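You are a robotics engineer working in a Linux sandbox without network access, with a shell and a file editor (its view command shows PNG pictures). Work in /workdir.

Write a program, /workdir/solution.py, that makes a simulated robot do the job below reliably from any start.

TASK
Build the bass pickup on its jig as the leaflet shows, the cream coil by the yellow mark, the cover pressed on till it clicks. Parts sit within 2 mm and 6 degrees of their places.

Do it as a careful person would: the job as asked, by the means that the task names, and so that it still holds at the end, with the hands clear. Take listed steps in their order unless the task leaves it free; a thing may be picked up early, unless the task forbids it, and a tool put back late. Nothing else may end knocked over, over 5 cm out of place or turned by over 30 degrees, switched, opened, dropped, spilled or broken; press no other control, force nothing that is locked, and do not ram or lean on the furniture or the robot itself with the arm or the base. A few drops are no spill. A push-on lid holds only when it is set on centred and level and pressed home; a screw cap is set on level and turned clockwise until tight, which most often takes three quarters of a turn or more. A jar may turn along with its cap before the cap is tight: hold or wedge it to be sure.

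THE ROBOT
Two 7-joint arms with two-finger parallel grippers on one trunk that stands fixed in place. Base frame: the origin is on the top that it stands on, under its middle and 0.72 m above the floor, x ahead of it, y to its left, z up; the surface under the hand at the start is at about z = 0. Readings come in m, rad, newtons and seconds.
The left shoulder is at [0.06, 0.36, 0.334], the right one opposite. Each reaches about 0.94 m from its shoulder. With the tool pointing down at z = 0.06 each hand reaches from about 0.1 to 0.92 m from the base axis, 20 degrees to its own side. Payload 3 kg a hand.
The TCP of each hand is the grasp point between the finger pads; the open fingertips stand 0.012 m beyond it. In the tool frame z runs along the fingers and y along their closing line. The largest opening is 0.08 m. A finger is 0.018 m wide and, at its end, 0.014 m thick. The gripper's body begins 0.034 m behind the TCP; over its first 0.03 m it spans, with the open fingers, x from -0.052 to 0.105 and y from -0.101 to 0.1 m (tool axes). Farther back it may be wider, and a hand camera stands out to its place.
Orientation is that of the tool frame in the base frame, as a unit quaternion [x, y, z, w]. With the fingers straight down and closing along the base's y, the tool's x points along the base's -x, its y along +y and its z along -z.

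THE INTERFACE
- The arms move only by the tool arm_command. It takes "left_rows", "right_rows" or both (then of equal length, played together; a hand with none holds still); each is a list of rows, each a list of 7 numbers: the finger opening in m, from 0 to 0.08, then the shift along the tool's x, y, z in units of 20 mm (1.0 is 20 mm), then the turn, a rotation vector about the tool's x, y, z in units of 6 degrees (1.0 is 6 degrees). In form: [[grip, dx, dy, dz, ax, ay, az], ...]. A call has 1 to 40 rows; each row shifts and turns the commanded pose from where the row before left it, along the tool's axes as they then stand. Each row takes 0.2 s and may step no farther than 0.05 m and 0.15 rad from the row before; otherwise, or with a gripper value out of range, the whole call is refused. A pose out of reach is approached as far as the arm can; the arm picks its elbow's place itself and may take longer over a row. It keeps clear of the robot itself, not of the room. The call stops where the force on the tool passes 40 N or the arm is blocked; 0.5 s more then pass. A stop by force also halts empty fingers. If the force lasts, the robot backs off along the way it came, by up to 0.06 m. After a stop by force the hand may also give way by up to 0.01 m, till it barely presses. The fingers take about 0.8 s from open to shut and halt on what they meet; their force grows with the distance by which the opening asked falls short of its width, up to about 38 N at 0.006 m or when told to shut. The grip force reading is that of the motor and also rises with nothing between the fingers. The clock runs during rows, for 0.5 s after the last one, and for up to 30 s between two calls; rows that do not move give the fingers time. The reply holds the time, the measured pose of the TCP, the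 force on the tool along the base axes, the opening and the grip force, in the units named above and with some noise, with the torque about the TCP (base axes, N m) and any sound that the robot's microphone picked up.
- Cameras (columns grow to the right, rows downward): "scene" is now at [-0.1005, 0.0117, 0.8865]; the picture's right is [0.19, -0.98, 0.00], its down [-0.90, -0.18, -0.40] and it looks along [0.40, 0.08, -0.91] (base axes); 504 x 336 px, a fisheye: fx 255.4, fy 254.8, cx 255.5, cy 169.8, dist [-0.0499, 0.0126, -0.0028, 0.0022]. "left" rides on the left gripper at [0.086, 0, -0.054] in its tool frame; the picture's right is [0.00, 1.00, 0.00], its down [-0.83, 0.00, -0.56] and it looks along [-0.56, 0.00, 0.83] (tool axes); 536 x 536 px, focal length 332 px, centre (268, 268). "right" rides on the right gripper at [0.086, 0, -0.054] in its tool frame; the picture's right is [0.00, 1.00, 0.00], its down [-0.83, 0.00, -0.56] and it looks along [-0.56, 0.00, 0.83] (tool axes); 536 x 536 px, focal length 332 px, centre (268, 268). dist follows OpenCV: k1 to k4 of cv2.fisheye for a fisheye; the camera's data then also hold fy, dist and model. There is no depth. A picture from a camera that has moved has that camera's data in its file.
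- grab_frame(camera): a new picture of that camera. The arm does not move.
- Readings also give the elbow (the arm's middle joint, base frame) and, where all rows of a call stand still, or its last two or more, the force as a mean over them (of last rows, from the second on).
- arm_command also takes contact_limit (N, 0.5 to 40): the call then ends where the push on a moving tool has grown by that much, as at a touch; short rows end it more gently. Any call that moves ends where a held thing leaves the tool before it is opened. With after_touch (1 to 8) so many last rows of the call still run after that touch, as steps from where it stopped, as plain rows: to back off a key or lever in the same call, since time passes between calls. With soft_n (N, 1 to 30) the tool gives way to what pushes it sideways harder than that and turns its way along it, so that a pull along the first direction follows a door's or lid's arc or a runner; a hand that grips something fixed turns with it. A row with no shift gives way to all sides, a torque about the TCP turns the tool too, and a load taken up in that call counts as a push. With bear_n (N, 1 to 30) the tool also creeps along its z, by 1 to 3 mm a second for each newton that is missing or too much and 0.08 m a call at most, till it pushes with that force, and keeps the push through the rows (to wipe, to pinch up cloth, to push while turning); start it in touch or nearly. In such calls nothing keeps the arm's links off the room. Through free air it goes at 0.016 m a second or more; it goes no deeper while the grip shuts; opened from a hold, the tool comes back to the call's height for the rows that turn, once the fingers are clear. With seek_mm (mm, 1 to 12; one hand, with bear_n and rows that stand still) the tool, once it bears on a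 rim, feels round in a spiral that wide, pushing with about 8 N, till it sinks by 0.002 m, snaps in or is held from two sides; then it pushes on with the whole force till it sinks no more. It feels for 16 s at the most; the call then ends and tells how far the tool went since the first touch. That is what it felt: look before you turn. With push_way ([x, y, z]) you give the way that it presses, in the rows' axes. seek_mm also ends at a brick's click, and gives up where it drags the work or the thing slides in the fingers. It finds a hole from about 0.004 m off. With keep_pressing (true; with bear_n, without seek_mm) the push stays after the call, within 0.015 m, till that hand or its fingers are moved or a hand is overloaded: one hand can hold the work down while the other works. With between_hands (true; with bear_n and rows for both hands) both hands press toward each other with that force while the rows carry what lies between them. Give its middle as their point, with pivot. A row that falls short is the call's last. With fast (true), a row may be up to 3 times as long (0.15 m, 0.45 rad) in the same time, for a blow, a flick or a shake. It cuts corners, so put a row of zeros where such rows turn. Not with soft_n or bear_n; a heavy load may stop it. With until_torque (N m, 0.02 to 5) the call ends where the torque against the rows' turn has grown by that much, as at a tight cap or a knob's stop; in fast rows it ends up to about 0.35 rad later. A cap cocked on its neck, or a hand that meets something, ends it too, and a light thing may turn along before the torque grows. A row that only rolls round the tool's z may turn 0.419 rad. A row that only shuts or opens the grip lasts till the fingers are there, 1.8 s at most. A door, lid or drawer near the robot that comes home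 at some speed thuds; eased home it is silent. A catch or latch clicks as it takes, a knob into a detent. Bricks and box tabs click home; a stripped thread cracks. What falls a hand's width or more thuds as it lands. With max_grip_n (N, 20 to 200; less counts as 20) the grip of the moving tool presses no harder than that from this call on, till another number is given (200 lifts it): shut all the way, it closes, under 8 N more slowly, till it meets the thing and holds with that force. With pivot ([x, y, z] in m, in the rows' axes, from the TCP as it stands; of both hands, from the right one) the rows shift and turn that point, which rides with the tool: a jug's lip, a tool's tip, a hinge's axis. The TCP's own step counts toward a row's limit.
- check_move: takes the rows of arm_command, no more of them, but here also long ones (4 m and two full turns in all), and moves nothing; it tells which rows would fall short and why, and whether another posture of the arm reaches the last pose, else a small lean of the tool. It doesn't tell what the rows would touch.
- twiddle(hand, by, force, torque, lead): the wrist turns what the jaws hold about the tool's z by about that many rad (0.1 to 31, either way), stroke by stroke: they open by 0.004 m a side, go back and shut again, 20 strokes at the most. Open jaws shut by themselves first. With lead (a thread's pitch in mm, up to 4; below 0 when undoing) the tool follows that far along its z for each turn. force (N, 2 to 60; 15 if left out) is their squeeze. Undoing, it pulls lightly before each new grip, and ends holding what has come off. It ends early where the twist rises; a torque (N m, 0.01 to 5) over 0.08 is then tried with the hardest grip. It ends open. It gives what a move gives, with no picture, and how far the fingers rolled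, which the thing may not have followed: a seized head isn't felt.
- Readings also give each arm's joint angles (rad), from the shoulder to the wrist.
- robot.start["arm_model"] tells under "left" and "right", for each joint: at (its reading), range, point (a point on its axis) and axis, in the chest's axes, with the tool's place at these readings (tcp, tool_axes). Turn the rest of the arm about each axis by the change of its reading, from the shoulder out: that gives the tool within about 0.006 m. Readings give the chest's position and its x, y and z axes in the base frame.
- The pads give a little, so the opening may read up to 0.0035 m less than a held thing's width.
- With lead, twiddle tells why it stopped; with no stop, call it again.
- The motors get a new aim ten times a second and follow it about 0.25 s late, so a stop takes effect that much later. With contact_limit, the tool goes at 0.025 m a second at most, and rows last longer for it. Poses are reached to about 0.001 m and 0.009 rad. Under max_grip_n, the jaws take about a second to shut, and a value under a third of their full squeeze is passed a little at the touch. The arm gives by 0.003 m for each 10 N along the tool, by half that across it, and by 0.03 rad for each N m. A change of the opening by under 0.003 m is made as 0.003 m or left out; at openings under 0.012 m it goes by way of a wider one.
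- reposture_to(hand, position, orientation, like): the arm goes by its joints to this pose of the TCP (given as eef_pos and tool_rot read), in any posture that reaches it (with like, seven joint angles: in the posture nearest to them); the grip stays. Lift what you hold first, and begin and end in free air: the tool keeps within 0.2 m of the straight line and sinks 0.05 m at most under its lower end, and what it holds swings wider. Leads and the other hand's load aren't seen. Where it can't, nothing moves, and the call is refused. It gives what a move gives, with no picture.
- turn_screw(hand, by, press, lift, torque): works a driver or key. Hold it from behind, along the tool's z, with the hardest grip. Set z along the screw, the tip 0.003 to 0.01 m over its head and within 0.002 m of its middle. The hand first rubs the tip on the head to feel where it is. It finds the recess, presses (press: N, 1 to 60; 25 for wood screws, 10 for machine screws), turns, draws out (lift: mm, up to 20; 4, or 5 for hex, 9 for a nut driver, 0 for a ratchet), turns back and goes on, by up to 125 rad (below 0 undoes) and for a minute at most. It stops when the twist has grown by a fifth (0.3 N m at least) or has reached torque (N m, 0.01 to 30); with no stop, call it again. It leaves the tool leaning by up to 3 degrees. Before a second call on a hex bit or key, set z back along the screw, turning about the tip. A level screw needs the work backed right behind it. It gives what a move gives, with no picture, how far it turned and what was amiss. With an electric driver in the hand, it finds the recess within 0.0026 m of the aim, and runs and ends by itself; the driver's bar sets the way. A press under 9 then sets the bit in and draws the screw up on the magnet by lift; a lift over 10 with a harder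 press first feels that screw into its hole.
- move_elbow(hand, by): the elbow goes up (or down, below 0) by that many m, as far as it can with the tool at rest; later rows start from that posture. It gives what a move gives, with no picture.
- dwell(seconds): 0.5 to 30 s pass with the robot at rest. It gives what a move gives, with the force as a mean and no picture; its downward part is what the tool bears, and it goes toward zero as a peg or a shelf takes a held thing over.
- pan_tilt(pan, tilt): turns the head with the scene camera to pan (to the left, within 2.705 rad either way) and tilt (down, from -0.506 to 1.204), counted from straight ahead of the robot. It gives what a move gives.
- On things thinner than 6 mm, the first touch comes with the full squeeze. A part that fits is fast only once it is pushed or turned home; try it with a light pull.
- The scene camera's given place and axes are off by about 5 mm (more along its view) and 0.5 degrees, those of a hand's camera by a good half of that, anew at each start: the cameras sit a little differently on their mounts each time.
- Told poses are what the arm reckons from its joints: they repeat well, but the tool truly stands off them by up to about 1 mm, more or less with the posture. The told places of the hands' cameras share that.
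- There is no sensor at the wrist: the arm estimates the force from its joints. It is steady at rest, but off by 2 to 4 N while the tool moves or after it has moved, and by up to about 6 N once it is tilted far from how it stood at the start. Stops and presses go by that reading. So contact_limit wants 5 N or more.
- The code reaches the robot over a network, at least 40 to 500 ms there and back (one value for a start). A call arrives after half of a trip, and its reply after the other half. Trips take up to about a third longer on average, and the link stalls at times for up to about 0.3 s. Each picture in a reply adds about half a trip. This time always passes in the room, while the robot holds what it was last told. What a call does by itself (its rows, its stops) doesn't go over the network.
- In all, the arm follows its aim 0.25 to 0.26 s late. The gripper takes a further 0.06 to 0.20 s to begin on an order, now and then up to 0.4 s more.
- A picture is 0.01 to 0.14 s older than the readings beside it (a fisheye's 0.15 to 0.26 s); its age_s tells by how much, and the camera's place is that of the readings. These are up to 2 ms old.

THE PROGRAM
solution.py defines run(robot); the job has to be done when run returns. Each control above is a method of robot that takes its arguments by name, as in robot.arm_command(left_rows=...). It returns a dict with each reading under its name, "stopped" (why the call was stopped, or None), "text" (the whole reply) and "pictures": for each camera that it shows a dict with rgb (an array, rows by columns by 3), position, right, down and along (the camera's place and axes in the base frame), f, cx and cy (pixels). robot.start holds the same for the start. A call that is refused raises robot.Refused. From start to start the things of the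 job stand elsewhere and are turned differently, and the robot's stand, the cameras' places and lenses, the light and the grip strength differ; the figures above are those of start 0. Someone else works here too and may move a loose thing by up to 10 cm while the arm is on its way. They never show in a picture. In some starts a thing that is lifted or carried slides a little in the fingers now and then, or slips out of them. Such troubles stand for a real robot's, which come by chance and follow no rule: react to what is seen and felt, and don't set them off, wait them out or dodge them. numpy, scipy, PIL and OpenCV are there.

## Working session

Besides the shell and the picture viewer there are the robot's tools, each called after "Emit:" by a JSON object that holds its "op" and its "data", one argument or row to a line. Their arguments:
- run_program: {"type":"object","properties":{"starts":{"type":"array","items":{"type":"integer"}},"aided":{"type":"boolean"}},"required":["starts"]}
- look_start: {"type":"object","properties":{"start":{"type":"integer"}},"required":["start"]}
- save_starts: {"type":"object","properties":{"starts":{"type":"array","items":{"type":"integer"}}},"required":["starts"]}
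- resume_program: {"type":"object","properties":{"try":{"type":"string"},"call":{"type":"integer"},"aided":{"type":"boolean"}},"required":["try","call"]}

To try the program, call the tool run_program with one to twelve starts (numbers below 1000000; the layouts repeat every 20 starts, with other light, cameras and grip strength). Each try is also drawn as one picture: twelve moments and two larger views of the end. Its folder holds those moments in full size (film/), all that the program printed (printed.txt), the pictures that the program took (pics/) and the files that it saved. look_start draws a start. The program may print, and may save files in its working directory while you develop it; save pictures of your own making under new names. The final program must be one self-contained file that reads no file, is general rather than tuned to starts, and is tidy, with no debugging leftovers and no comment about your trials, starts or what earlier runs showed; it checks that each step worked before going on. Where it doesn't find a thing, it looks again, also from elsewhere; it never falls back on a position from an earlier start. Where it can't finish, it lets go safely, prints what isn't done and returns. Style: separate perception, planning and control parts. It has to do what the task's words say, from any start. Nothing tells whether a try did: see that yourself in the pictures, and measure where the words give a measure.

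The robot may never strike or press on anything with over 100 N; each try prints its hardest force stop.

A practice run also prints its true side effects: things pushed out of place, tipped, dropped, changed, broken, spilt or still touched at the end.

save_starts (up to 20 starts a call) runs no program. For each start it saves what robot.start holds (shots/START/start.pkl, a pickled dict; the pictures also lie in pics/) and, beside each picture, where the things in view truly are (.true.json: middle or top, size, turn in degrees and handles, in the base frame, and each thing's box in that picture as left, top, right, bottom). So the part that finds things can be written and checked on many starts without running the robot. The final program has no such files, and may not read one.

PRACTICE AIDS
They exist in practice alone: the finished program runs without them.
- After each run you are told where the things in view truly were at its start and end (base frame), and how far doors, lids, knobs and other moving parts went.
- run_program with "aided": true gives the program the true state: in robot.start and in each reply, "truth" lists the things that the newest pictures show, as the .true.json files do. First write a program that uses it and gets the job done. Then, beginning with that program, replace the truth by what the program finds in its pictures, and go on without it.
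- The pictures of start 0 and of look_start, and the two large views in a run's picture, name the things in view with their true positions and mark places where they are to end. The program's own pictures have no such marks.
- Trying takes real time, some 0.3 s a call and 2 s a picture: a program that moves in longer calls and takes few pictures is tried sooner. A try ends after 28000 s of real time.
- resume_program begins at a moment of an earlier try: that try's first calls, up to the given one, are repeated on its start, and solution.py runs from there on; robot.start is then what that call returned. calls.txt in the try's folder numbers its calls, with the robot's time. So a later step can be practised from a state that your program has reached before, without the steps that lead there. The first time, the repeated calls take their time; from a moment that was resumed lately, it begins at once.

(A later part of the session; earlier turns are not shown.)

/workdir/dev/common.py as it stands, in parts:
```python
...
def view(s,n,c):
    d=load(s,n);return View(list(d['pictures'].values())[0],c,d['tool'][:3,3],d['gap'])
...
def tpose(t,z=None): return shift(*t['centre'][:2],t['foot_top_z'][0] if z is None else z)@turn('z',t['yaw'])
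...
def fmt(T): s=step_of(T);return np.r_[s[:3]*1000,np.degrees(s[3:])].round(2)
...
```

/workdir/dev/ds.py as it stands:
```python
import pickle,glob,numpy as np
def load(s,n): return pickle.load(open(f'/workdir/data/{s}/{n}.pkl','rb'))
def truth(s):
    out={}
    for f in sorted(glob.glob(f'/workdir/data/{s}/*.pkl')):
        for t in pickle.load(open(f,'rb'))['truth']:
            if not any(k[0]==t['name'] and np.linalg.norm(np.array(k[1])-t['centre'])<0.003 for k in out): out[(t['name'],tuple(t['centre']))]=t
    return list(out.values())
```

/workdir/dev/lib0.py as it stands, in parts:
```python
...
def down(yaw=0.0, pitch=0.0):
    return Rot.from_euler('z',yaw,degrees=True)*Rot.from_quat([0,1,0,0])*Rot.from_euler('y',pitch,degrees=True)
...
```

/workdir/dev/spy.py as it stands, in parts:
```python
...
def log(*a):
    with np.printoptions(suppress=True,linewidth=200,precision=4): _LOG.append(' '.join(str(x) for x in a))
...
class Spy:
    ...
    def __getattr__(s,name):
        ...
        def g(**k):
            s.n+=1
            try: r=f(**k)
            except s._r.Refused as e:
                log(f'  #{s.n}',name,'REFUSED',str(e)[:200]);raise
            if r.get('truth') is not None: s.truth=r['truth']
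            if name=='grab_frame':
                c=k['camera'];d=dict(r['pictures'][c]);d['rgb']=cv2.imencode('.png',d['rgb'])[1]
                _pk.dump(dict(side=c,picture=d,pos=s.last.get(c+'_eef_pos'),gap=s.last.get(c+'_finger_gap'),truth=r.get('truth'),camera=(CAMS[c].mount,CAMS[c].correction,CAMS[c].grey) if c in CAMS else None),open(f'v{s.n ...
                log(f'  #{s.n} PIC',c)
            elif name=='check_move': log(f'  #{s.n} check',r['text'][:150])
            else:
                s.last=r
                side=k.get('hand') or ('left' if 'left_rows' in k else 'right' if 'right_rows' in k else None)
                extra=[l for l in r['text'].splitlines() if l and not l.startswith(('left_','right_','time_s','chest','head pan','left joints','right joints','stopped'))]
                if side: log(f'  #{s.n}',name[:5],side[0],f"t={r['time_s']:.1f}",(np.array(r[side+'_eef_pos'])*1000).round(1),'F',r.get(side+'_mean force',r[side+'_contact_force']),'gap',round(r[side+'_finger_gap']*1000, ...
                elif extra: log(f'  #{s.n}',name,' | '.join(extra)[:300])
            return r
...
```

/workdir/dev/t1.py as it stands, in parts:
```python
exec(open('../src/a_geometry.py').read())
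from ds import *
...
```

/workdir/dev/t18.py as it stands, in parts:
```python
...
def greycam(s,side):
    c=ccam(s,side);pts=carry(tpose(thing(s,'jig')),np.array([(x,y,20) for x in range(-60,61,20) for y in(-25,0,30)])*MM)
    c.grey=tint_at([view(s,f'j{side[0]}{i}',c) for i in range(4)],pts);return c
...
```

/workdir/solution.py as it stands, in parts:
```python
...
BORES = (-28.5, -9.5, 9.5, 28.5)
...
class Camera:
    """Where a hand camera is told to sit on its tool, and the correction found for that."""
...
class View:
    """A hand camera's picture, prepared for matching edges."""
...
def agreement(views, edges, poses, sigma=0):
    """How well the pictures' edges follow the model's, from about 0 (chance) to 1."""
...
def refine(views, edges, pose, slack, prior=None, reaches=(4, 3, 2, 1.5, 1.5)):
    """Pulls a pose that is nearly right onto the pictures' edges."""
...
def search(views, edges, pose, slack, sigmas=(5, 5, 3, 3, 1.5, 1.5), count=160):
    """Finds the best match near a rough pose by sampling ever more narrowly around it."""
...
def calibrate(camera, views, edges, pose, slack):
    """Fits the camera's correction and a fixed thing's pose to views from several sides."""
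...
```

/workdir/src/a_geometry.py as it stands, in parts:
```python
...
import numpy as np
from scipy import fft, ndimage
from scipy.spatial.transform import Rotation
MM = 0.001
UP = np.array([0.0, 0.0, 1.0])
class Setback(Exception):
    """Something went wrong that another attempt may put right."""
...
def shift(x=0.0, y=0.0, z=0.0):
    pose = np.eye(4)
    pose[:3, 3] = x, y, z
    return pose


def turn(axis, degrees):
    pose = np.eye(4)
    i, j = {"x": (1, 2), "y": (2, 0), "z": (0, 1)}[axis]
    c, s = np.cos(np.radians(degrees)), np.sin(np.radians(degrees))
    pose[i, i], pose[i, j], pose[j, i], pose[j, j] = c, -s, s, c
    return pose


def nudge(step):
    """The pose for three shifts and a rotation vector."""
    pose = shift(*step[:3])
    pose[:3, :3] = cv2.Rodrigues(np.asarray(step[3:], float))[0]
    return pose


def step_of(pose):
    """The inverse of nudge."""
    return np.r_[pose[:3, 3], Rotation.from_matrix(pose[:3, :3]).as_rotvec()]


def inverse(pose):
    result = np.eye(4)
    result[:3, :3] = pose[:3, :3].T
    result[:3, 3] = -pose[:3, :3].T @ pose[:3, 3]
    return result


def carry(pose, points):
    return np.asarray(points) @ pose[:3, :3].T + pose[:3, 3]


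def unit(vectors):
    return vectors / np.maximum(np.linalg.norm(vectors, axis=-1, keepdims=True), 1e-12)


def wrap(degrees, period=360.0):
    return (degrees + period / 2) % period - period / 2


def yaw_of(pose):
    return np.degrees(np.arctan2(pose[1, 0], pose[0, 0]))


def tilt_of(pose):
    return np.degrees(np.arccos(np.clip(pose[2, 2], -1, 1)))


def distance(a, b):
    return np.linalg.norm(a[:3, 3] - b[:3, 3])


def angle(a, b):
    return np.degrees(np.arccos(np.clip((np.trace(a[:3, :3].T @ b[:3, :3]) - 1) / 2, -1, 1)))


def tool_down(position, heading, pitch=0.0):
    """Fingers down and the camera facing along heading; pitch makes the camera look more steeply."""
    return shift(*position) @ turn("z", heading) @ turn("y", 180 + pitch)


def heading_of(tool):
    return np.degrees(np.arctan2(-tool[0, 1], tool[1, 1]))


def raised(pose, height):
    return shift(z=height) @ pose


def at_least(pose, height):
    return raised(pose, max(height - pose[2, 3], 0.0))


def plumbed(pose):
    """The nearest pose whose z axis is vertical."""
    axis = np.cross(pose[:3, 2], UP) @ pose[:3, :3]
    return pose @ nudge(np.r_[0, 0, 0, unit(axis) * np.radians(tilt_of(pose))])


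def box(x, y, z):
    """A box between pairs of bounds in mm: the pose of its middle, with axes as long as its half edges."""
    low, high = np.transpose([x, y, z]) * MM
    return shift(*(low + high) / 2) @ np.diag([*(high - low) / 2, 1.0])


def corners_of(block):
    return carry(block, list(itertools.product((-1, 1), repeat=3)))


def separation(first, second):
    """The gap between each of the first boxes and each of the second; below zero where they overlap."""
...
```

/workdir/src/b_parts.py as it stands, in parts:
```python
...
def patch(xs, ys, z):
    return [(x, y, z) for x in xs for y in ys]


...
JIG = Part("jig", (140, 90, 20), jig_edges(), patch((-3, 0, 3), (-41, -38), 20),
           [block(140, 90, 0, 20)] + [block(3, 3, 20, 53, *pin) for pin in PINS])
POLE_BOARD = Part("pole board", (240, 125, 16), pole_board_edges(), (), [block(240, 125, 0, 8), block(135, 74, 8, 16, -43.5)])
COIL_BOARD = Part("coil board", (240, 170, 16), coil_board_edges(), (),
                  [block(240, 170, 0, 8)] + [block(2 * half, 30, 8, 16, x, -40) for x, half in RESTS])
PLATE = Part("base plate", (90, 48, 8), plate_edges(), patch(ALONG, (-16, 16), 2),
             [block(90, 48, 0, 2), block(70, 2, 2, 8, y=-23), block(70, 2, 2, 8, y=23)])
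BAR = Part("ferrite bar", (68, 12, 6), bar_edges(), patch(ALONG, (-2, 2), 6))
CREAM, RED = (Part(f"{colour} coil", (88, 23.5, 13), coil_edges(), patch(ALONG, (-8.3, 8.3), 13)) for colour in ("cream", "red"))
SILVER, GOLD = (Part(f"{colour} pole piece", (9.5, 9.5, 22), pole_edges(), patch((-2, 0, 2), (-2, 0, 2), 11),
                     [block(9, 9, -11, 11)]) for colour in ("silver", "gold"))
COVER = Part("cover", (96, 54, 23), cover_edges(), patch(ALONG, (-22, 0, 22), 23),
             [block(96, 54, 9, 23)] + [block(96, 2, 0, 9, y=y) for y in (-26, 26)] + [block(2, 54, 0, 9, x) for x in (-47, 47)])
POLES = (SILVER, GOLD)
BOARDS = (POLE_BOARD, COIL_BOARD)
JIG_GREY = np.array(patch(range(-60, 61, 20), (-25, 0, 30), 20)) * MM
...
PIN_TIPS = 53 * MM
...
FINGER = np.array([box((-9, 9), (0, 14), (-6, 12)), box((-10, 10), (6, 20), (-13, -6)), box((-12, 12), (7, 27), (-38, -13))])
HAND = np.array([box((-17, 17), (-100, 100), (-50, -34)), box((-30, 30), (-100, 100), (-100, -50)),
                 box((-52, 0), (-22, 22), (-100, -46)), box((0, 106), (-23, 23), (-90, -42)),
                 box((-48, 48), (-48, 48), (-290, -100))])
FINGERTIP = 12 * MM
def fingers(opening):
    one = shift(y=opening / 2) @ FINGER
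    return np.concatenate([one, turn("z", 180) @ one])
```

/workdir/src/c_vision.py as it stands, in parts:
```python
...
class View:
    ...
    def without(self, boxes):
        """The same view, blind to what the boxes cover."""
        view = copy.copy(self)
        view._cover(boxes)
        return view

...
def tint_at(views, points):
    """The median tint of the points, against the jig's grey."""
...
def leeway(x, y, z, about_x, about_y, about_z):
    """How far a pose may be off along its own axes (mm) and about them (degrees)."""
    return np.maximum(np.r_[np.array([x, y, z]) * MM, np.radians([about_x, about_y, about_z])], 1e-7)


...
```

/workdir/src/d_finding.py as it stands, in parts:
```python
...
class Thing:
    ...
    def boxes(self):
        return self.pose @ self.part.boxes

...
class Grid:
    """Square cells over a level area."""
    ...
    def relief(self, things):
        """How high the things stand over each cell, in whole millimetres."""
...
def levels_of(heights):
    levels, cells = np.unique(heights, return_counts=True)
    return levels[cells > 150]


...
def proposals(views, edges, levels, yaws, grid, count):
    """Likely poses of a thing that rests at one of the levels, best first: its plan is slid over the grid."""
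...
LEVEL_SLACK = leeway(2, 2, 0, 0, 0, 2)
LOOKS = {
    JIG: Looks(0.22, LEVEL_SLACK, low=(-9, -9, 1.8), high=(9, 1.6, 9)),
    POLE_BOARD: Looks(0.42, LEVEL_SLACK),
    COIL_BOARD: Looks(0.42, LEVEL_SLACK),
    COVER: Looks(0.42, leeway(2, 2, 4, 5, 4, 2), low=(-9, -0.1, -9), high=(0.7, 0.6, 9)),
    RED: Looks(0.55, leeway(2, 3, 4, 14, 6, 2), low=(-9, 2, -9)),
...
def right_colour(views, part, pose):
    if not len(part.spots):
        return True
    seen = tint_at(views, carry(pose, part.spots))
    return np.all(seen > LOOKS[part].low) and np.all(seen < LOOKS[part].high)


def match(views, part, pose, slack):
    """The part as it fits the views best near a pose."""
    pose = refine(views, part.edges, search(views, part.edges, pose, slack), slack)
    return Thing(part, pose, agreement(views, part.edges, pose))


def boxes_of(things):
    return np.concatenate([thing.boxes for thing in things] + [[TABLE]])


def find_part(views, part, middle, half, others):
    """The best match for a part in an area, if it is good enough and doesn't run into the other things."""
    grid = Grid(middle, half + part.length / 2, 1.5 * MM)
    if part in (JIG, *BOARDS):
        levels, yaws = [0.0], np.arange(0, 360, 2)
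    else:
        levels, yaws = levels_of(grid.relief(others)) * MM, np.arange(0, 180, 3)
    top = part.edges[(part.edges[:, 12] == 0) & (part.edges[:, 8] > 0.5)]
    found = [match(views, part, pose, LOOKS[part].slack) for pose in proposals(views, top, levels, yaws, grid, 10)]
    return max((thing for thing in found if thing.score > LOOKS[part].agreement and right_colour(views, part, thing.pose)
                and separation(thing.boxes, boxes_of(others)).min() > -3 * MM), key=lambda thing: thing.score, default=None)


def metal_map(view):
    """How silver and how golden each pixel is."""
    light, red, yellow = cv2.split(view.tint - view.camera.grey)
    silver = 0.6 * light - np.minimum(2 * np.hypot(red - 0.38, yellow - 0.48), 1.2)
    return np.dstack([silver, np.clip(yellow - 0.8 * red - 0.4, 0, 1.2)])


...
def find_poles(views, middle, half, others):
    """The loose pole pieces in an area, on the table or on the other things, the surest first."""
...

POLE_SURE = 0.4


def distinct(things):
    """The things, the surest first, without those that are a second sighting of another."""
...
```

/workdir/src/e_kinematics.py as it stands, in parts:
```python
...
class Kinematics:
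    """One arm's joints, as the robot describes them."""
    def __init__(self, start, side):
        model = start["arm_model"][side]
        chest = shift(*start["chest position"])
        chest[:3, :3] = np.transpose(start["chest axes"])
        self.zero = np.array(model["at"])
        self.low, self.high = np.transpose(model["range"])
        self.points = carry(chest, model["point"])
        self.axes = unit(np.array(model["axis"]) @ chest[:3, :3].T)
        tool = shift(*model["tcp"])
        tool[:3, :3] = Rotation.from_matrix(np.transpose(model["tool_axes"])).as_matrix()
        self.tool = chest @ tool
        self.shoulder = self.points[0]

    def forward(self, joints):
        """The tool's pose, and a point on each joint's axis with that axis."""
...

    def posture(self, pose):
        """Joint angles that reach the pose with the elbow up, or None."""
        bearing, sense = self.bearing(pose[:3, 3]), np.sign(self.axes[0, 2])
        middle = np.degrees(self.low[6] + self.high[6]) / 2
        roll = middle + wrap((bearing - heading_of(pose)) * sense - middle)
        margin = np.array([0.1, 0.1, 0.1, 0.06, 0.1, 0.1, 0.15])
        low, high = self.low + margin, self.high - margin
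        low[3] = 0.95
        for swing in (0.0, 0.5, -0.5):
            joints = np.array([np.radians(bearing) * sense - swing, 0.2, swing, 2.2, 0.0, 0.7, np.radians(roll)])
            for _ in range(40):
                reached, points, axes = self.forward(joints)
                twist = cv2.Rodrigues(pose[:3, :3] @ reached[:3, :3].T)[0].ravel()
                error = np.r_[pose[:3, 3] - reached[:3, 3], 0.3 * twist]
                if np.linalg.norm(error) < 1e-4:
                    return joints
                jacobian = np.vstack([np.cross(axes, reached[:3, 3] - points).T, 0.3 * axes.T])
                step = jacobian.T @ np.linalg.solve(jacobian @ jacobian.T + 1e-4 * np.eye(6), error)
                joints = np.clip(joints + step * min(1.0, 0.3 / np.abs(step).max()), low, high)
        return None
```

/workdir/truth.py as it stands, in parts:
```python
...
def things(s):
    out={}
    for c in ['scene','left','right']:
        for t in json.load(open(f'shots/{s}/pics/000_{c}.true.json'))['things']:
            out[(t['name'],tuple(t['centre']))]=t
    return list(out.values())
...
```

```bash
cd /workdir && python - <<'E'
p='src/a_geometry.py';s=open(p).read()
s=s.replace("from scipy import fft, ndimage","from scipy import fft, ndimage, optimize")
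open(p,'w').write(s)
p='src/d_finding.py';s=open(p).read()
i=s.index('def find_part');j=s.index('def metal_map')
s=s[:i]+'''def resting(thing, supports):
    """The pose in which a flat part comes to rest at its place: as low as the supports let its middle sink."""
    grid = Grid(thing.place, 0.06, MM)
    clearances = np.full(grid.shape, np.inf)
    for part_box in thing.part.boxes:
        under = grid.under(thing.pose @ part_box @ shift(z=-1) @ np.diag([0.99, 0.97, 0, 1]))
        clearances[under] = np.minimum(clearances[under], part_box[2, 3] - part_box[2, 2])
    under = np.isfinite(clearances)
    rows = np.c_[grid.places[under] - thing.place, np.ones(under.sum())]
    plane = optimize.linprog(UP, -rows, (clearances - grid.relief(supports) * MM)[under], bounds=(-1, 1)).x
    normal = unit(np.r_[-plane[:2], 1])
    across = unit(np.cross(normal, thing.pose[:3, 0]))
    pose = shift(*thing.place + (thing.pose[:2, 2] - normal[:2]) * thing.part.height, plane[2])
    pose[:3, :3] = np.column_stack([np.cross(across, normal), across, normal])
    return pose


def settled(views, thing, supports):
    """The thing as it would rest on the supports, unless the views clearly speak against that."""
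    rested = thing
    for _ in range(2):
        rested = match(views, thing.part, resting(rested, supports), leeway(1, 1, 0.05, 0.1, 0.1, 1))
    return rested if rested.score > 0.8 * thing.score else thing


def find_part(views, part, middle, half, supports, others):
    """The best match for a part in an area, if it is good enough and doesn't run into other things."""
    grid = Grid(middle, half + part.length / 2, 1.5 * MM)
    if part in (JIG, *BOARDS):
        levels, yaws = [0.0], np.arange(0, 360, 2)
    else:
        levels, yaws = levels_of(grid.relief(supports)) * MM, np.arange(0, 180, 3)
    top = part.edges[(part.edges[:, 12] == 0) & (part.edges[:, 8] > 0.5)]
    found = [match(views, part, pose, LOOKS[part].slack) for pose in proposals(views, top, levels, yaws, grid, 10)]
    for thing in sorted(found, key=lambda thing: -thing.score):
        if (thing.score > LOOKS[part].agreement and right_colour(views, part, thing.pose)
                and separation(thing.boxes, boxes_of(supports + others)).min() > -5 * MM):
            return thing if part in (JIG, *BOARDS) else settled(views, thing, supports + others)
    return None


'''+s[j:]
s=s.replace('POLE_SURE = 0.4\n','POLE_SURE = 0.45\n')
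open(p,'w').write(s)
E
cd dev; cat > t21.py <<'E'
from t18 import *
import common
def st(views, thing, supports):
    r = thing
    for _ in range(2): r = match(views, thing.part, resting(r, supports), leeway(1, 1, 0.05, 0.1, 0.1, 1))
    r.free=thing;return r
common.settled=st
for s in range(20):
    J=np.array(thing(s,'jig')['centre'][:2]);cr,cl=greycam(s,'right'),greycam(s,'left')
    R=[view(s,n,cr) for n in('c0','c1','c2')];L=[view(s,n,cl) for n in('p0','p1','p3','p4','p5')]
    h=np.array([.16,.17]);t0=time.time();out=[]
    for V,mid,parts in((L,J-[0,.24],(POLE_BOARD,COVER,BAR)),(R,J+[0,.24],(COIL_BOARD,RED,CREAM,PLATE,BAR))):
        sup=[Thing(JIG,tpose(thing(s,'jig'),0))];oth=[]
        for part in parts:
            m=find_part(V,part,mid,h,sup,oth)
            if m:
                (sup if part in BOARDS else oth).append(m);t=thing(s,part.name)
                e=lambda m:np.linalg.norm(carry(m.pose,[0,0,part.height/2])-t['centre'])*1000
                if part not in BOARDS: out.append(f'{part.name[:3]} {m.score/m.free.score:.2f} e{e(m.free):.0f}>{e(m):.0f} t{t["tilt"]}:{tilt_of(m.free.pose):.0f}>{tilt_of(m.pose):.0f} |')
    print(s,' '.join(out),round(time.time()-t0))
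E
python t21.py
```

```text
0 cov 0.94 e1>1 t0:0>0 | red 1.00 e1>1 t0:0>0 | cre 0.98 e1>1 t0:3>0 | bas 1.01 e1>1 t0:1>0 | fer 0.98 e1>1 t0:3>0 | 6
1 cov 0.98 e1>1 t0:1>0 | red 0.97 e3>1 t0:2>0 | cre 0.94 e2>1 t11:9>12 | bas 0.91 e3>1 t0:3>0 | fer 1.00 e2>1 t0:1>0 | 6
2 cov 0.99 e2>1 t0:0>0 | red 0.99 e1>1 t0:2>0 | cre 0.96 e2>1 t0:9>0 | bas 0.98 e1>1 t0:1>0 | fer 0.98 e1>1 t0:2>0 | 6
3 cov 1.00 e1>1 t0:0>0 | red 1.00 e1>1 t0:2>0 | cre 0.95 e1>2 t9:9>9 | bas 1.00 e2>2 t0:1>0 | fer 0.96 e1>1 t0:3>0 | 6
4 cov 1.00 e1>1 t0:0>0 | red 1.00 e1>1 t0:0>0 | cre 0.92 e2>1 t9:9>10 | bas 0.98 e2>1 t0:1>0 | fer 1.00 e1>1 t0:0>0 | 7
5 cov 0.99 e1>1 t6:6>7 | red 1.00 e1>1 t0:1>0 | cre 1.00 e2>2 t0:1>0 | bas 1.00 e2>2 t0:1>0 | fer 0.91 e1>1 t0:4>0 | 7
6 cov 1.00 e1>1 t0:0>0 | red 1.01 e1>1 t0:2>0 | cre 0.96 e0>1 t22:17>22 | bas 1.00 e1>1 t0:1>0 | fer 0.99 e1>0 t0:1>0 | 7
7 cov 0.98 e1>1 t0:0>0 | red 1.00 e1>1 t0:0>0 | cre 0.99 e2>1 t0:1>0 | bas 0.96 e1>1 t0:2>0 | fer 0.99 e1>1 t0:1>0 | 7
8 cov 1.00 e1>2 t0:0>0 | red 1.00 e1>1 t10:10>10 | cre 0.96 e1>1 t10:11>10 | bas 1.00 e0>0 t0:0>0 | fer 0.99 e0>0 t0:2>0 | 8
9 cov 0.98 e2>2 t8:8>8 | red 0.98 e1>1 t0:2>0 | cre 0.95 e1>1 t0:4>0 | bas 0.98 e2>1 t0:1>0 | fer 0.97 e1>1 t0:2>0 | 7
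10 cov 0.93 e1>1 t0:1>0 | red 0.98 e0>1 t0:1>0 | cre 0.89 e2>0 t9:8>9 | bas 0.98 e1>0 t0:0>0 | fer 1.00 e1>0 t0:2>0 | 7
11 cov 0.91 e1>1 t0:0>0 | red 0.99 e1>1 t0:2>0 | cre 0.97 e1>1 t0:1>0 | bas 0.98 e1>1 t0:1>0 | fer 0.88 e1>1 t0:4>0 | 7
12 cov 0.99 e1>1 t0:0>0 | red 0.99 e1>1 t0:2>0 | cre 0.99 e1>1 t0:1>0 | bas 1.00 e1>1 t0:0>0 | fer 0.96 e1>0 t0:3>0 | 7
13 cov 0.96 e1>1 t0:1>0 | red 0.97 e2>1 t12:12>12 | cre 0.94 e2>1 t0:0>0 | bas 0.95 e1>1 t0:1>0 | fer 0.95 e2>1 t0:4>0 | 7
14 cov 0.95 e1>0 t9:9>9 | red 1.00 e1>1 t0:1>0 | cre 0.87 e1>1 t26:21>17 | bas 0.98 e1>1 t0:1>0 | fer 0.97 e1>1 t0:2>0 | 7
15 cov 1.00 e2>1 t0:1>0 | red 1.00 e1>0 t10:9>10 | cre 0.99 e1>1 t0:1>0 | bas 0.97 e1>0 t0:1>0 | fer 0.98 e1>1 t0:2>0 | 7
16 cov 1.00 e1>1 t0:1>0 | red 0.99 e2>2 t9:9>9 | cre 0.96 e3>2 t0:0>0 | bas 0.99 e1>1 t0:1>0 | fer 0.98 e0>0 t0:2>0 | 8
17 cov 1.00 e0>0 t0:0>0 | red 1.00 e1>1 t0:1>0 | cre 0.99 e1>1 t0:2>0 | bas 0.98 e0>0 t0:2>0 | fer 1.00 e1>1 t0:2>0 | 7
18 cov 0.98 e1>1 t0:1>0 | red 0.99 e2>1 t0:2>0 | cre 0.96 e2>1 t11:10>11 | bas 0.98 e1>1 t0:1>0 | fer 0.98 e1>0 t0:1>0 | 7
19 cov 1.00 e1>1 t8:8>8 | red 0.99 e1>0 t18:14>18 | cre 0.98 e0>1 t0:1>0 | bas 0.97 e0>0 t0:1>0 | fer 1.00 e1>1 t0:0>0 | 7
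```

```bash
cd /workdir && cat >> src/d_finding.py <<'E'
def second_look(views, thing):
    """The thing as close views show it, or None if the last of them doesn't."""
    if thing.part in POLES:
        slack = leeway(0.2, 1.5, 1.5, 5, 0, 0) if thing.lying else leeway(1.5, 1.5, 0.3, 0, 0, 0)
    else:
        slack = leeway(2, 2, 0.3, 0, 0, 2) if tilt_of(thing.pose) < 2 else leeway(2, 2, 1, 2, 1, 2)
    seen = match(views, thing.part, thing.pose, slack)
    return seen if agreement(views[-1:], thing.part.edges, seen.pose) > (0.25 if thing.part in POLES else 0.35) else None


def in_hand(view, held):
    """A held thing, posed in the tool frame, as the view shows it: it may have slid between the pads."""
    stayed, slid = (match([view], held.part, view.tool @ held.pose, slack)
                    for slack in (leeway(0.5, 0.1, 0.2, 0.1, 0.5, 0.1), leeway(4, 0.1, 3, 0.1, 6, 0.1)))
    best = slid if slid.score > stayed.score + 0.08 else stayed
    return Thing(held.part, inverse(view.tool) @ best.pose, best.score)


def bore_filled(views, part, seat):
    """Whether the top of a pole piece of the right colour shows at its seat."""
    _, red, yellow = tint_at(views, carry(seat, part.spots))
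    return yellow - 0.8 * red > 0.7 if part is GOLD else red < 1 and yellow - 0.8 * red < 0.7


def on_seat(views, part, seat):
    """The part as it shows near its seat, or None."""
    if part in POLES:
        top = part.edges[part.edges[:, 2] > 10.5 * MM]
        slack = leeway(0.3, 0.3, 2, 0, 0, 0)
        pose = refine(views, top, search(views, top, seat, slack), slack)
        return Thing(part, pose, agreement(views, top, pose)) if bore_filled(views, part, seat) else None
    thing = match(views, part, seat, leeway(1, 1, 1.5, 2, 2, 1.5))
    return thing if thing.score > 0.3 and right_colour(views, part, thing.pose) else None


E
python - <<'E'
p='/workdir/src/e_kinematics.py';s=open(p).read()
s=s.replace('''        self.shoulder = self.points[0]
''','''        self.shoulder, self.sense = self.points[0], np.sign(self.axes[0, 2])
        self.inward = -np.sign(self.shoulder[1])
''')
s=s.replace('''    def posture(self, pose):
        """Joint angles that reach the pose with the elbow up, or None."""
        bearing, sense = self.bearing(pose[:3, 3]), np.sign(self.axes[0, 2])
        middle = np.degrees(self.low[6] + self.high[6]) / 2
        roll = middle + wrap((bearing - heading_of(pose)) * sense - middle)
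''','''    def heading(self, pose):
        """The pose's heading, counted so that it never jumps within the wrist's range."""
        middle = self.bearing(pose[:3, 3]) - self.sense * np.degrees(self.low[6] + self.high[6]) / 2
        return middle + wrap(heading_of(pose) - middle)

    def awkwardness(self, pose):
        """How far the hand is turned from facing across the table, in quarter turns."""
        return abs(self.heading(pose) - 90 * self.inward) / 90

    def posture(self, pose):
        """Joint angles that reach the pose with the elbow up, or None."""
        bearing = self.bearing(pose[:3, 3])
        base, roll = np.radians([bearing, bearing - self.heading(pose)]) * self.sense
''')
s=s.replace("np.array([np.radians(bearing) * sense - swing, 0.2, swing, 2.2, 0.0, 0.7, np.radians(roll)])","np.array([base - swing, 0.2, swing, 2.2, 0.0, 0.7, roll])")
open(p,'w').write(s)
E
cat > src/f_planning.py <<'E'
# ======================================================================== planning: the leaflet and the bench

@dataclass(eq=False)
class Step:
    """One part of the leaflet. tips: the fingertips' height on the part; floor: how low they may go on the jig;
    release: the opening that lets the part go."""
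    part: Part
    seat: np.ndarray
    tips: float
    floor: float
    release: float


def leaflet():
    lines = [(PLATE, (0, 0, 20), 0.5, 20.3, 56), (BAR, (0, 0, 22), 0.5, 22.3, 14.5),
             (CREAM, (0, -12, 28), 2, 28.5, 31), (RED, (0, 12, 28), 5, 42, 31)]
    lines += [(part, (x, y, 33), 1.5, 45, 16) for part, y in ((SILVER, -12), (GOLD, 12)) for x in BORES]
    lines += [(COVER, (0, 0, 21), 8, 21, 64)]
    return [Step(part, shift(*np.array(seat) * MM), *np.array(lengths) * MM) for part, seat, *lengths in lines]


def backdrop(place):
    """The room beyond the parts, which the hands leave to the leaflets and the microphone."""
    stands = shift(0.21) @ turn("y", 24) @ box((0, 100), (-250, 620), (-20, 300))
    return shift(*place) @ np.array([stands, box((165, 215), (-220, -160), (220, 600))])


class Bench:
    """What is known of the things on the table."""

    def __init__(self, shoulders):
        self.shoulders = np.array(shoulders)[:, :2]
        self.jig, self.loose, self.done = None, [], []
        self.backdrop = backdrop(HUB - [0.06, 0])
        self.last_seen, self.misses = {}, []

    @property
    def fitted(self):
        return [Thing(step.part, self.jig.pose @ step.seat) for step in self.done]

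    @property
    def supports(self):
        return [self.jig, *self.fitted, *self.of(*BOARDS)] if self.jig else []

    def of(self, *parts):
        return [thing for thing in self.loose if thing.part in parts]

    def things(self, apart_from=None):
        return self.supports + [thing for thing in self.loose if thing.part not in BOARDS and thing is not apart_from]

    def obstacles(self, apart_from=None):
        return np.concatenate([self.backdrop, boxes_of(self.things(apart_from))])

    def forget(self, thing):
        self.loose.remove(thing)
        self.last_seen[thing.part] = thing.place

    def misses_at(self, thing):
        return sum(np.linalg.norm(place - thing.place) < 4 * MM for place, _ in self.misses)

    def take_stock(self, views, middle, half):
        """Brings what is known of an area up to date."""
        def inside(thing):
            return np.all(np.abs(thing.place - middle) < half)

        self.loose = [thing for thing in self.loose if thing.part in BOARDS or not inside(thing)]
        for part in (*BOARDS, COVER, RED, CREAM, PLATE, BAR):
            if part in BOARDS or self.wanted(part):
                supports = [thing for thing in self.supports if thing.part is not part]
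                others = [thing for thing in self.loose if thing.part not in (part, *BOARDS, *POLES)]
                found = find_part(views, part, middle, half, supports, others)
                for old in self.of(part):
                    if found and inside(old):
                        old.score = min(old.score, agreement(views, part.edges, old.pose, 1.5) + 0.25)
                self._keep_best([part], [found] if found else [])
        self._keep_best(POLES, find_poles(views, middle, half, [thing for thing in self.things() if thing not in self.of(*POLES)]))

    def wanted(self, part):
        return (len(BORES) if part in POLES else 1) - sum(step.part is part for step in self.done)

    def _keep_best(self, parts, found):
        fitted = [thing for thing in self.fitted if thing.part in parts]
        sightings = distinct(thing for thing in self.of(*parts) + found if self.misses_at(thing) < 4
                             and all(distance(thing.pose, other.pose) > 12 * MM for other in fitted))
        self.loose = [thing for thing in self.loose if thing.part not in parts]
        for part in parts:
            self.loose += [thing for thing in sightings if thing.part is part][:self.wanted(part)]


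# ======================================================================== planning: ways and viewpoints

CRUISE = 0.095
HUB = np.array([0.30, 0.0])
TILE = np.array([0.16, 0.17])
WRIST = np.array([0, 0, -0.21])
HAND_RIM = np.array(patch((0,), range(-100, 101, 25), -40) + patch((-20, 20), range(-95, 96, 19), -80)
                    + patch((-52, 80, 105), (-21, 21), -50)) * MM


def elbow_room(bench, kinematics, tool):
    """By how much the hand keeps off the arms' columns and the wrist stays within its arm's range."""
    rim = np.linalg.norm(carry(tool, HAND_RIM)[:, None, :2] - bench.shoulders, axis=-1).min()
    wrist = carry(tool, WRIST)[:2]
    stretch = np.linalg.norm(wrist - kinematics.shoulder[:2])
    return min(rim - 0.112, np.linalg.norm(wrist - bench.shoulders, axis=-1).min() - 0.165, stretch - 0.285, 0.79 - stretch)


def hand_fits(bench, kinematics, tool, obstacles):
    return elbow_room(bench, kinematics, tool) > 0 and separation(tool @ HAND, obstacles).min() > 3 * MM


def glide(kinematics, start, end):
    """Poses from start to end, about a row apart, that turn the way that the wrist can."""
    first, last = (np.r_[pose[:3, 3], kinematics.heading(pose),
                         step_of(inverse(tool_down(pose[:3, 3], heading_of(pose))) @ pose)] for pose in (start, end))
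    change = last - first
    count = int(np.ceil(max(np.linalg.norm(change[:3]) / 0.039, np.hypot(change[3], np.degrees(np.linalg.norm(change[4:]))) / 7.7, 1)))
    return [tool_down(state[:3], state[3]) @ nudge(state[4:]) for state in np.linspace(first, last, count + 1)[1:]]


def routes(bench, kinematics, start, end):
    """Free ways between two poses above the things, the plainest first."""
    def placed(pose, position):
        return shift(*position - pose[:3, 3]) @ pose

    hub, obstacles = np.r_[HUB, max(start[2, 3], end[2, 3])], bench.obstacles()
    allowance = min(elbow_room(bench, kinematics, start), 0) - MM
    for stops in ([], [placed(end, start[:3, 3])], [placed(start, end[:3, 3])], [placed(start, hub), placed(end, hub)]):
        route = [pose for a, b in zip([start, *stops], [*stops, end]) for pose in glide(kinematics, a, b)]
        if (min(elbow_room(bench, kinematics, pose) for pose in route) > allowance
                and separation(np.concatenate([pose @ HAND for pose in route]), obstacles).min() > 0):
            yield route


def tiles_around(place):
    """Middles of areas that together cover the table, the nearest first."""
    middles = [HUB + [x, y] for x in (-0.14, 0.1) for y in (-0.5, -0.25, 0, 0.25, 0.5)]
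    return sorted(middles, key=lambda middle: np.linalg.norm(middle - place))


def in_sight(eye, points):
    """Which points a hand camera sees well: near, from above and clear of the fingers."""
    x, y, z = carry(inverse(eye), points).T
    span = np.linalg.norm(points - eye[:3, 3], axis=1)
    return (np.abs(x) < 0.74 * z) & (y > -0.74 * z) & (y < np.where(np.abs(x) < 0.3 * z, 0.6, 0.3) * z) & (span < 0.31)


def viewpoints(bench, kinematics, mount, middle, half, views):
    """Tool poses that would add to what the views show of an area, the most telling first."""
    points = Grid(middle, half, 0.02).places.reshape(-1, 2) + 0.01
    points = points[np.linalg.norm(points[:, None] - bench.shoulders, axis=-1).min(1) > 0.12]
    points = np.c_[points, np.full(len(points), 0.015)]
    counts = sum((in_sight(view.pose, points) for view in views), np.zeros(len(points), int))
    worth = np.array([1, 0.8, 0.5, 0.15, 0])[np.minimum(counts, 4)] / len(points)
    offers, obstacles = [], bench.obstacles()
    for x, y, heading in itertools.product(np.arange(-0.2, 0.21, 0.04), np.arange(-0.24, 0.25, 0.04), range(0, 360, 45)):
        tool = tool_down([*middle + [x, y], 0.165], heading, 12)
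        eye = tool @ mount
        if elbow_room(bench, kinematics, tool) > 0.015 and all(distance(eye, view.pose) > 0.07 for view in views):
            offers.append((worth @ in_sight(eye, points) * (1 - 0.05 * kinematics.awkwardness(tool)), tool))
    for gain, tool in sorted(offers, key=lambda offer: -offer[0]):
        if gain > 0.05 and separation(tool @ HAND, obstacles).min() > 0.015 and kinematics.posture(tool) is not None:
            yield tool


def facing_jig(bench, kinematics, swing, pitch):
    """A tool pose for a close look at the jig, swung from the line of its length."""
    heading = 90 * kinematics.inward + wrap(yaw_of(bench.jig.pose) - 90, 180) + swing * kinematics.inward
    tool = tool_down(np.zeros(3), heading, pitch)
    return shift(*np.r_[bench.jig.place, JIG.height] - carry(tool, [0.02, 0, 0.081])) @ tool


# ======================================================================== planning: grasps and places

TO_JIG, TO_OTHER_HAND, TO_TABLE = "to the jig", "to the other hand", "to the table"


@dataclass
class Grasp:
    """A way to take a thing. basis: the frame on the thing along whose z the hand comes; hold: the tool's pose in it."""
    thing: Thing
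    basis: np.ndarray
    hold: np.ndarray
    pitch: float
    width: float
    onward: str
    cost: float
    opening: float = 0.0

    def tool(self, back=0.0):
        return self.thing.pose @ self.basis @ raised(self.hold, back)


def pinch(heading, along, tips, pitch):
    """A tool pose whose pads meet a part that far along the heading, their lowest corner at the height tips."""
    sine, cosine = np.sin(np.radians(pitch)), np.cos(np.radians(pitch))
    return turn("z", heading) @ tool_down([along + 8 * MM * sine, 0, tips + FINGERTIP * cosine + 9 * MM * abs(sine)], 0, pitch)


def flat_grasps(thing, tips):
    roll = np.degrees(np.arcsin(thing.pose[2, 1]))
    ways = [(np.eye(4), TO_JIG, 0)] if abs(roll) < 12 else []
    if abs(roll) > 5:
        ways.append((shift(z=thing.part.height / 2) @ turn("x", -roll) @ shift(z=-thing.part.height / 2 - tips), TO_TABLE, 5))
    for (basis, onward, cost), heading, along, pitch, lift in itertools.product(
            ways, (0, 180), range(-27, 28, 9), range(-24, 25, 8), (0, 3) if thing.part.height > 0.01 else (0,)):
        if abs(along) * MM < thing.part.length / 2 - 0.012:
            yield Grasp(thing, basis, pinch(heading, along * MM, tips + lift * MM, pitch), pitch, thing.part.width, onward,
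                        cost + (along / 17) ** 2 + abs(pitch) / 6 + lift / 2)


def standing_grasps(thing, tips):
    for heading, along, pitch in itertools.product(range(0, 360, 15), (-4, 0, 4), (-24, -12, 0, 12, 24)):
        yield Grasp(thing, np.eye(4), pinch(heading, along * MM, tips, pitch), pitch, thing.part.width, TO_JIG,
                    abs(along) / 3 + abs(pitch) / 6)


def lying_grasps(thing):
    """By one end, for the other hand to take the other end; failing that, anyhow, to lay it down elsewhere."""
    ways = [(heading, -10, thing.part.width, TO_OTHER_HAND, 3) for heading in (0, 180)]
    ways += [(heading, along, thing.part.width, TO_TABLE, 9) for heading in (0, 180) for along in (0, 10)]
    ways += [(heading, along, thing.part.height, TO_TABLE, 9 + abs(along) / 5) for heading in (-90, 90) for along in (-6, 0, 6)]
    for (heading, along, width, onward, cost), pitch in itertools.product(ways, (-24, -12, 0, 12, 24)):
        if pitch == 0 or onward == TO_TABLE:
            yield Grasp(thing, turn("y", -90), pinch(heading, along * MM, -3.7 * MM, pitch), pitch, width, onward, cost + abs(pitch) / 6)


def squared(held):
    """A pose in the tool frame as the closing fingers leave it: centred and flat on the pads."""
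    return shift(held[0, 3], 0, held[2, 3]) @ turn("y", np.degrees(np.arctan2(held[0, 2], held[2, 2])))


def lowest(boxes):
    return min(corners_of(part_box)[:, 2].min() for part_box in boxes)


def letting_go(bench, kinematics, step, held, obstacles):
    """The tool pose that brings a held part as near to its seat as the fingers can go, or None."""
    options = [bench.jig.pose @ step.seat @ turn("z", way) @ inverse(held) for way in (0, 180)]
    for tool in sorted(options, key=kinematics.awkwardness):
        tool = raised(tool, max(step.floor - lowest(tool @ FINGER), 0))
        if (hand_fits(bench, kinematics, tool, obstacles) and separation(tool @ fingers(step.release), obstacles).min() > -0.7 * MM
                and kinematics.posture(tool) is not None):
            return tool
    return None


def grasps(bench, kinematics, things, step, aside=False):
    """The grasps that an arm has room for on any of the things, the best first."""
    offers = []
    for thing in things:
        ways = (lying_grasps(thing) if thing.lying else standing_grasps(thing, step.tips) if thing.part in POLES
                else flat_grasps(thing, step.tips))
        for grasp in ways:
            tool = grasp.tool()
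            room = elbow_room(bench, kinematics, tool)
            if room > 0:
                missed = sum(distance(tool, other) < 6 * MM and angle(tool, other) < 25 for _, other in bench.misses)
                cost = grasp.cost + kinematics.awkwardness(tool) + max(1.5 - room / 0.01, 0) + 3 * missed + bench.misses_at(thing)
                offers += [(cost + extra, margin * MM, grasp) for margin, extra in ((5, 0), (3, 1), (1.5, 3), (0.3, 6))]
    obstacles = {thing: bench.obstacles(thing) for thing in things}
    for cost, margin, grasp in sorted(offers, key=lambda offer: offer[0]):
        if grasp.opening:
            continue
        opening = grasp.width + 2.4 * margin + 2 * MM
        stretch = np.diag([1 + margin / 0.012, 1, 1, 1])
        swept = stretch @ np.concatenate([fingers(grasp.width), fingers(opening + 2 * margin)])
        tool, near = grasp.tool(), obstacles[grasp.thing]
        if (all(separation(grasp.tool(back) @ swept, near).min() > 0 for back in (0, 0.015))
                and all(hand_fits(bench, kinematics, pose, near) for pose in (tool, at_least(grasp.tool(0.03), CRUISE)))):
            grasp.opening, grasp.cost, grasp.onward = opening, cost, TO_TABLE if aside else grasp.onward
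            held = squared(inverse(tool) @ grasp.thing.pose)
            if kinematics.posture(tool) is not None and (
                    grasp.onward != TO_JIG or letting_go(bench, kinematics, step, held, near) is not None):
                yield grasp


def free_spots(bench, kinematics, held, pitch):
    """Tool poses that lay a held thing on the bare table, the roomiest first."""
    obstacles, offers = bench.obstacles(), []
    for x, y, swing in itertools.product(np.arange(-0.16, 0.13, 0.02), np.arange(-0.18, 0.19, 0.03), (90, 0)):
        tool = tool_down([*HUB + [x, y], 0], swing * kinematics.inward, pitch)
        tool = raised(tool, -min(lowest(tool @ held.boxes), lowest(tool @ FINGER)))
        room = separation(tool @ np.concatenate([held.boxes, fingers(held.part.width + 0.02)]), obstacles[:-1]).min()
        if room > 4 * MM and hand_fits(bench, kinematics, tool, obstacles):
            offers.append((0.05 * np.hypot(x, y) - min(room, 0.03) - min(elbow_room(bench, kinematics, tool), 0.03), tool))
    return (tool for _, tool in sorted(offers, key=lambda offer: offer[0]) if kinematics.posture(tool) is not None)


E
cat > src/g_control.py <<'E'
# ======================================================================== control: one arm

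WIDE_OPEN = 0.08
TOUCH = 8.0


class Arm:
    """Moves one arm and keeps track of its readings, of the pose that it was last told and of what it holds."""

    def __init__(self, robot, side):
        self.robot, self.side = robot, side
        self.kinematics = Kinematics(robot.start, side)
        self.opening, self.held, self.parked = WIDE_OPEN, None, False
        self._read(robot.start)
        self.aim = self.pose
        self.camera = Camera(robot.start["pictures"][side], self.pose)

    def _read(self, reply):
        self.text = reply.get("text") or ""
        self.pose = shift(*reply[f"{self.side}_eef_pos"])
        self.pose[:3, :3] = Rotation.from_quat(reply[f"{self.side}_tool_rot"]).as_matrix()
        self.gap = reply[f"{self.side}_finger_gap"]
        self.force = np.array(reply.get(f"{self.side}_mean force", reply[f"{self.side}_contact_force"]))
        arrived = not reply.get("stopped") and "out of reach" not in self.text
        if not arrived:
            self.aim = self.pose
        if self.held and self.gap < 3 * MM:
            lost, self.held = Thing(self.held.part, self.pose @ self.held.pose), None
            raise Slipped(lost)
        return arrived

    def _rows(self, poses, stride, swing):
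        rows, start = [], self.aim
        for pose in poses:
            way = step_of(inverse(start) @ pose)
            count = int(np.ceil(max(distance(start, pose) / stride, angle(start, pose) / swing, 1e-6)))
            for i in range(count):
                step = step_of(inverse(nudge(way * i / count)) @ nudge(way * (i + 1) / count))
                rows.append([float(self.opening), *(step[:3] / 0.02).tolist(), *(np.degrees(step[3:]) / 6).tolist()])
            start = pose
        return rows

    def follow(self, poses, stride=0.04, **limits):
        """Goes through the poses on straight lines and tells whether it got to the end."""
        rows = self._rows(poses, stride, 8)
        self.aim = poses[-1]
        return all(self._read(self.robot.arm_command(**{f"{self.side}_rows": rows[first:first + 40]}, **limits))
                   for first in range(0, len(rows), 40))

    def can_follow(self, poses):
        rows = self._rows(poses[::-1][::len(poses) // 40 + 1][::-1], 1.0, 180)
        return "every row is in reach" in self.robot.check_move(**{f"{self.side}_rows": rows})["text"]

    def move(self, *poses, stride=0.04):
        if not self.follow(poses, stride):
            raise Setback(f"the {self.side} arm was stopped on its way")

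    def feel(self, pose, stride):
        """Goes toward a pose until the tool touches something, and tells how far short of it that was."""
        self.follow([pose], stride, contact_limit=TOUCH)
        return distance(self.pose, pose)

    def grip(self, opening):
        self.opening, self.held = opening, None
        self.follow([self.aim] * 3)

    def reposture(self, pose, posture=None):
        """Goes a long way through free air, into a known posture."""
        posture = self.kinematics.posture(pose) if posture is None else posture
        reply = self.robot.reposture_to(hand=self.side, position=pose[:3, 3].tolist(), like=posture.tolist(),
                                        orientation=Rotation.from_matrix(pose[:3, :3]).as_quat().tolist())
        self.aim = pose
        if not self._read(reply):
            raise Setback(f"the {self.side} arm was stopped on its way")

    def look(self):
        self._read(self.robot.dwell(seconds=0.5))
        picture = self.robot.grab_frame(camera=self.side)["pictures"][self.side]
        return View(picture, self.camera, self.pose[:3, 3], self.gap)


class Slipped(Setback):
    """A thing has left the fingers."""

    def __init__(self, thing):
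        super().__init__(f"the {thing.part.name} slipped out of the fingers")
        self.thing = thing


E
cat > src/h_task.py <<'E'
# ======================================================================== control: the job

PARKED = np.array([0.44, -0.2, -1.45, 2.5, 0.0, 0.4, 0.0])
ATTEMPTS = 10


class Job:
    """Builds the pickup. One arm works at a time while the other stays parked beside the table."""

    def __init__(self, robot):
        self.robot = robot
        self.left, self.right = Arm(robot, "left"), Arm(robot, "right")
        self.arm = self.left
        self.bench = Bench([self.left.kinematics.shoulder, self.right.kinematics.shoulder])
        self.jig_seen_by = {}
        self.grasp = None

    @property
    def other(self):
        return self.right if self.arm is self.left else self.left

    # ---------------------------------------------------------------- getting about

    def rise(self):
        if self.arm.aim[2, 3] < CRUISE - 0.006:
            self.arm.move(at_least(self.arm.aim, CRUISE), stride=0.02)

    def reach(self, goal, *onward):
        """Goes to a pose by a way over the things, provided that the onward poses are in reach from there."""
        arm = self.arm
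        self.rise()
        for route in routes(self.bench, arm.kinematics, arm.aim, at_least(goal, CRUISE)):
            if arm.can_follow([*route, goal, *onward]):
                arm.move(*route, route[-1], goal)
                return True
        return False

    def go(self, goal):
        if not self.reach(goal):
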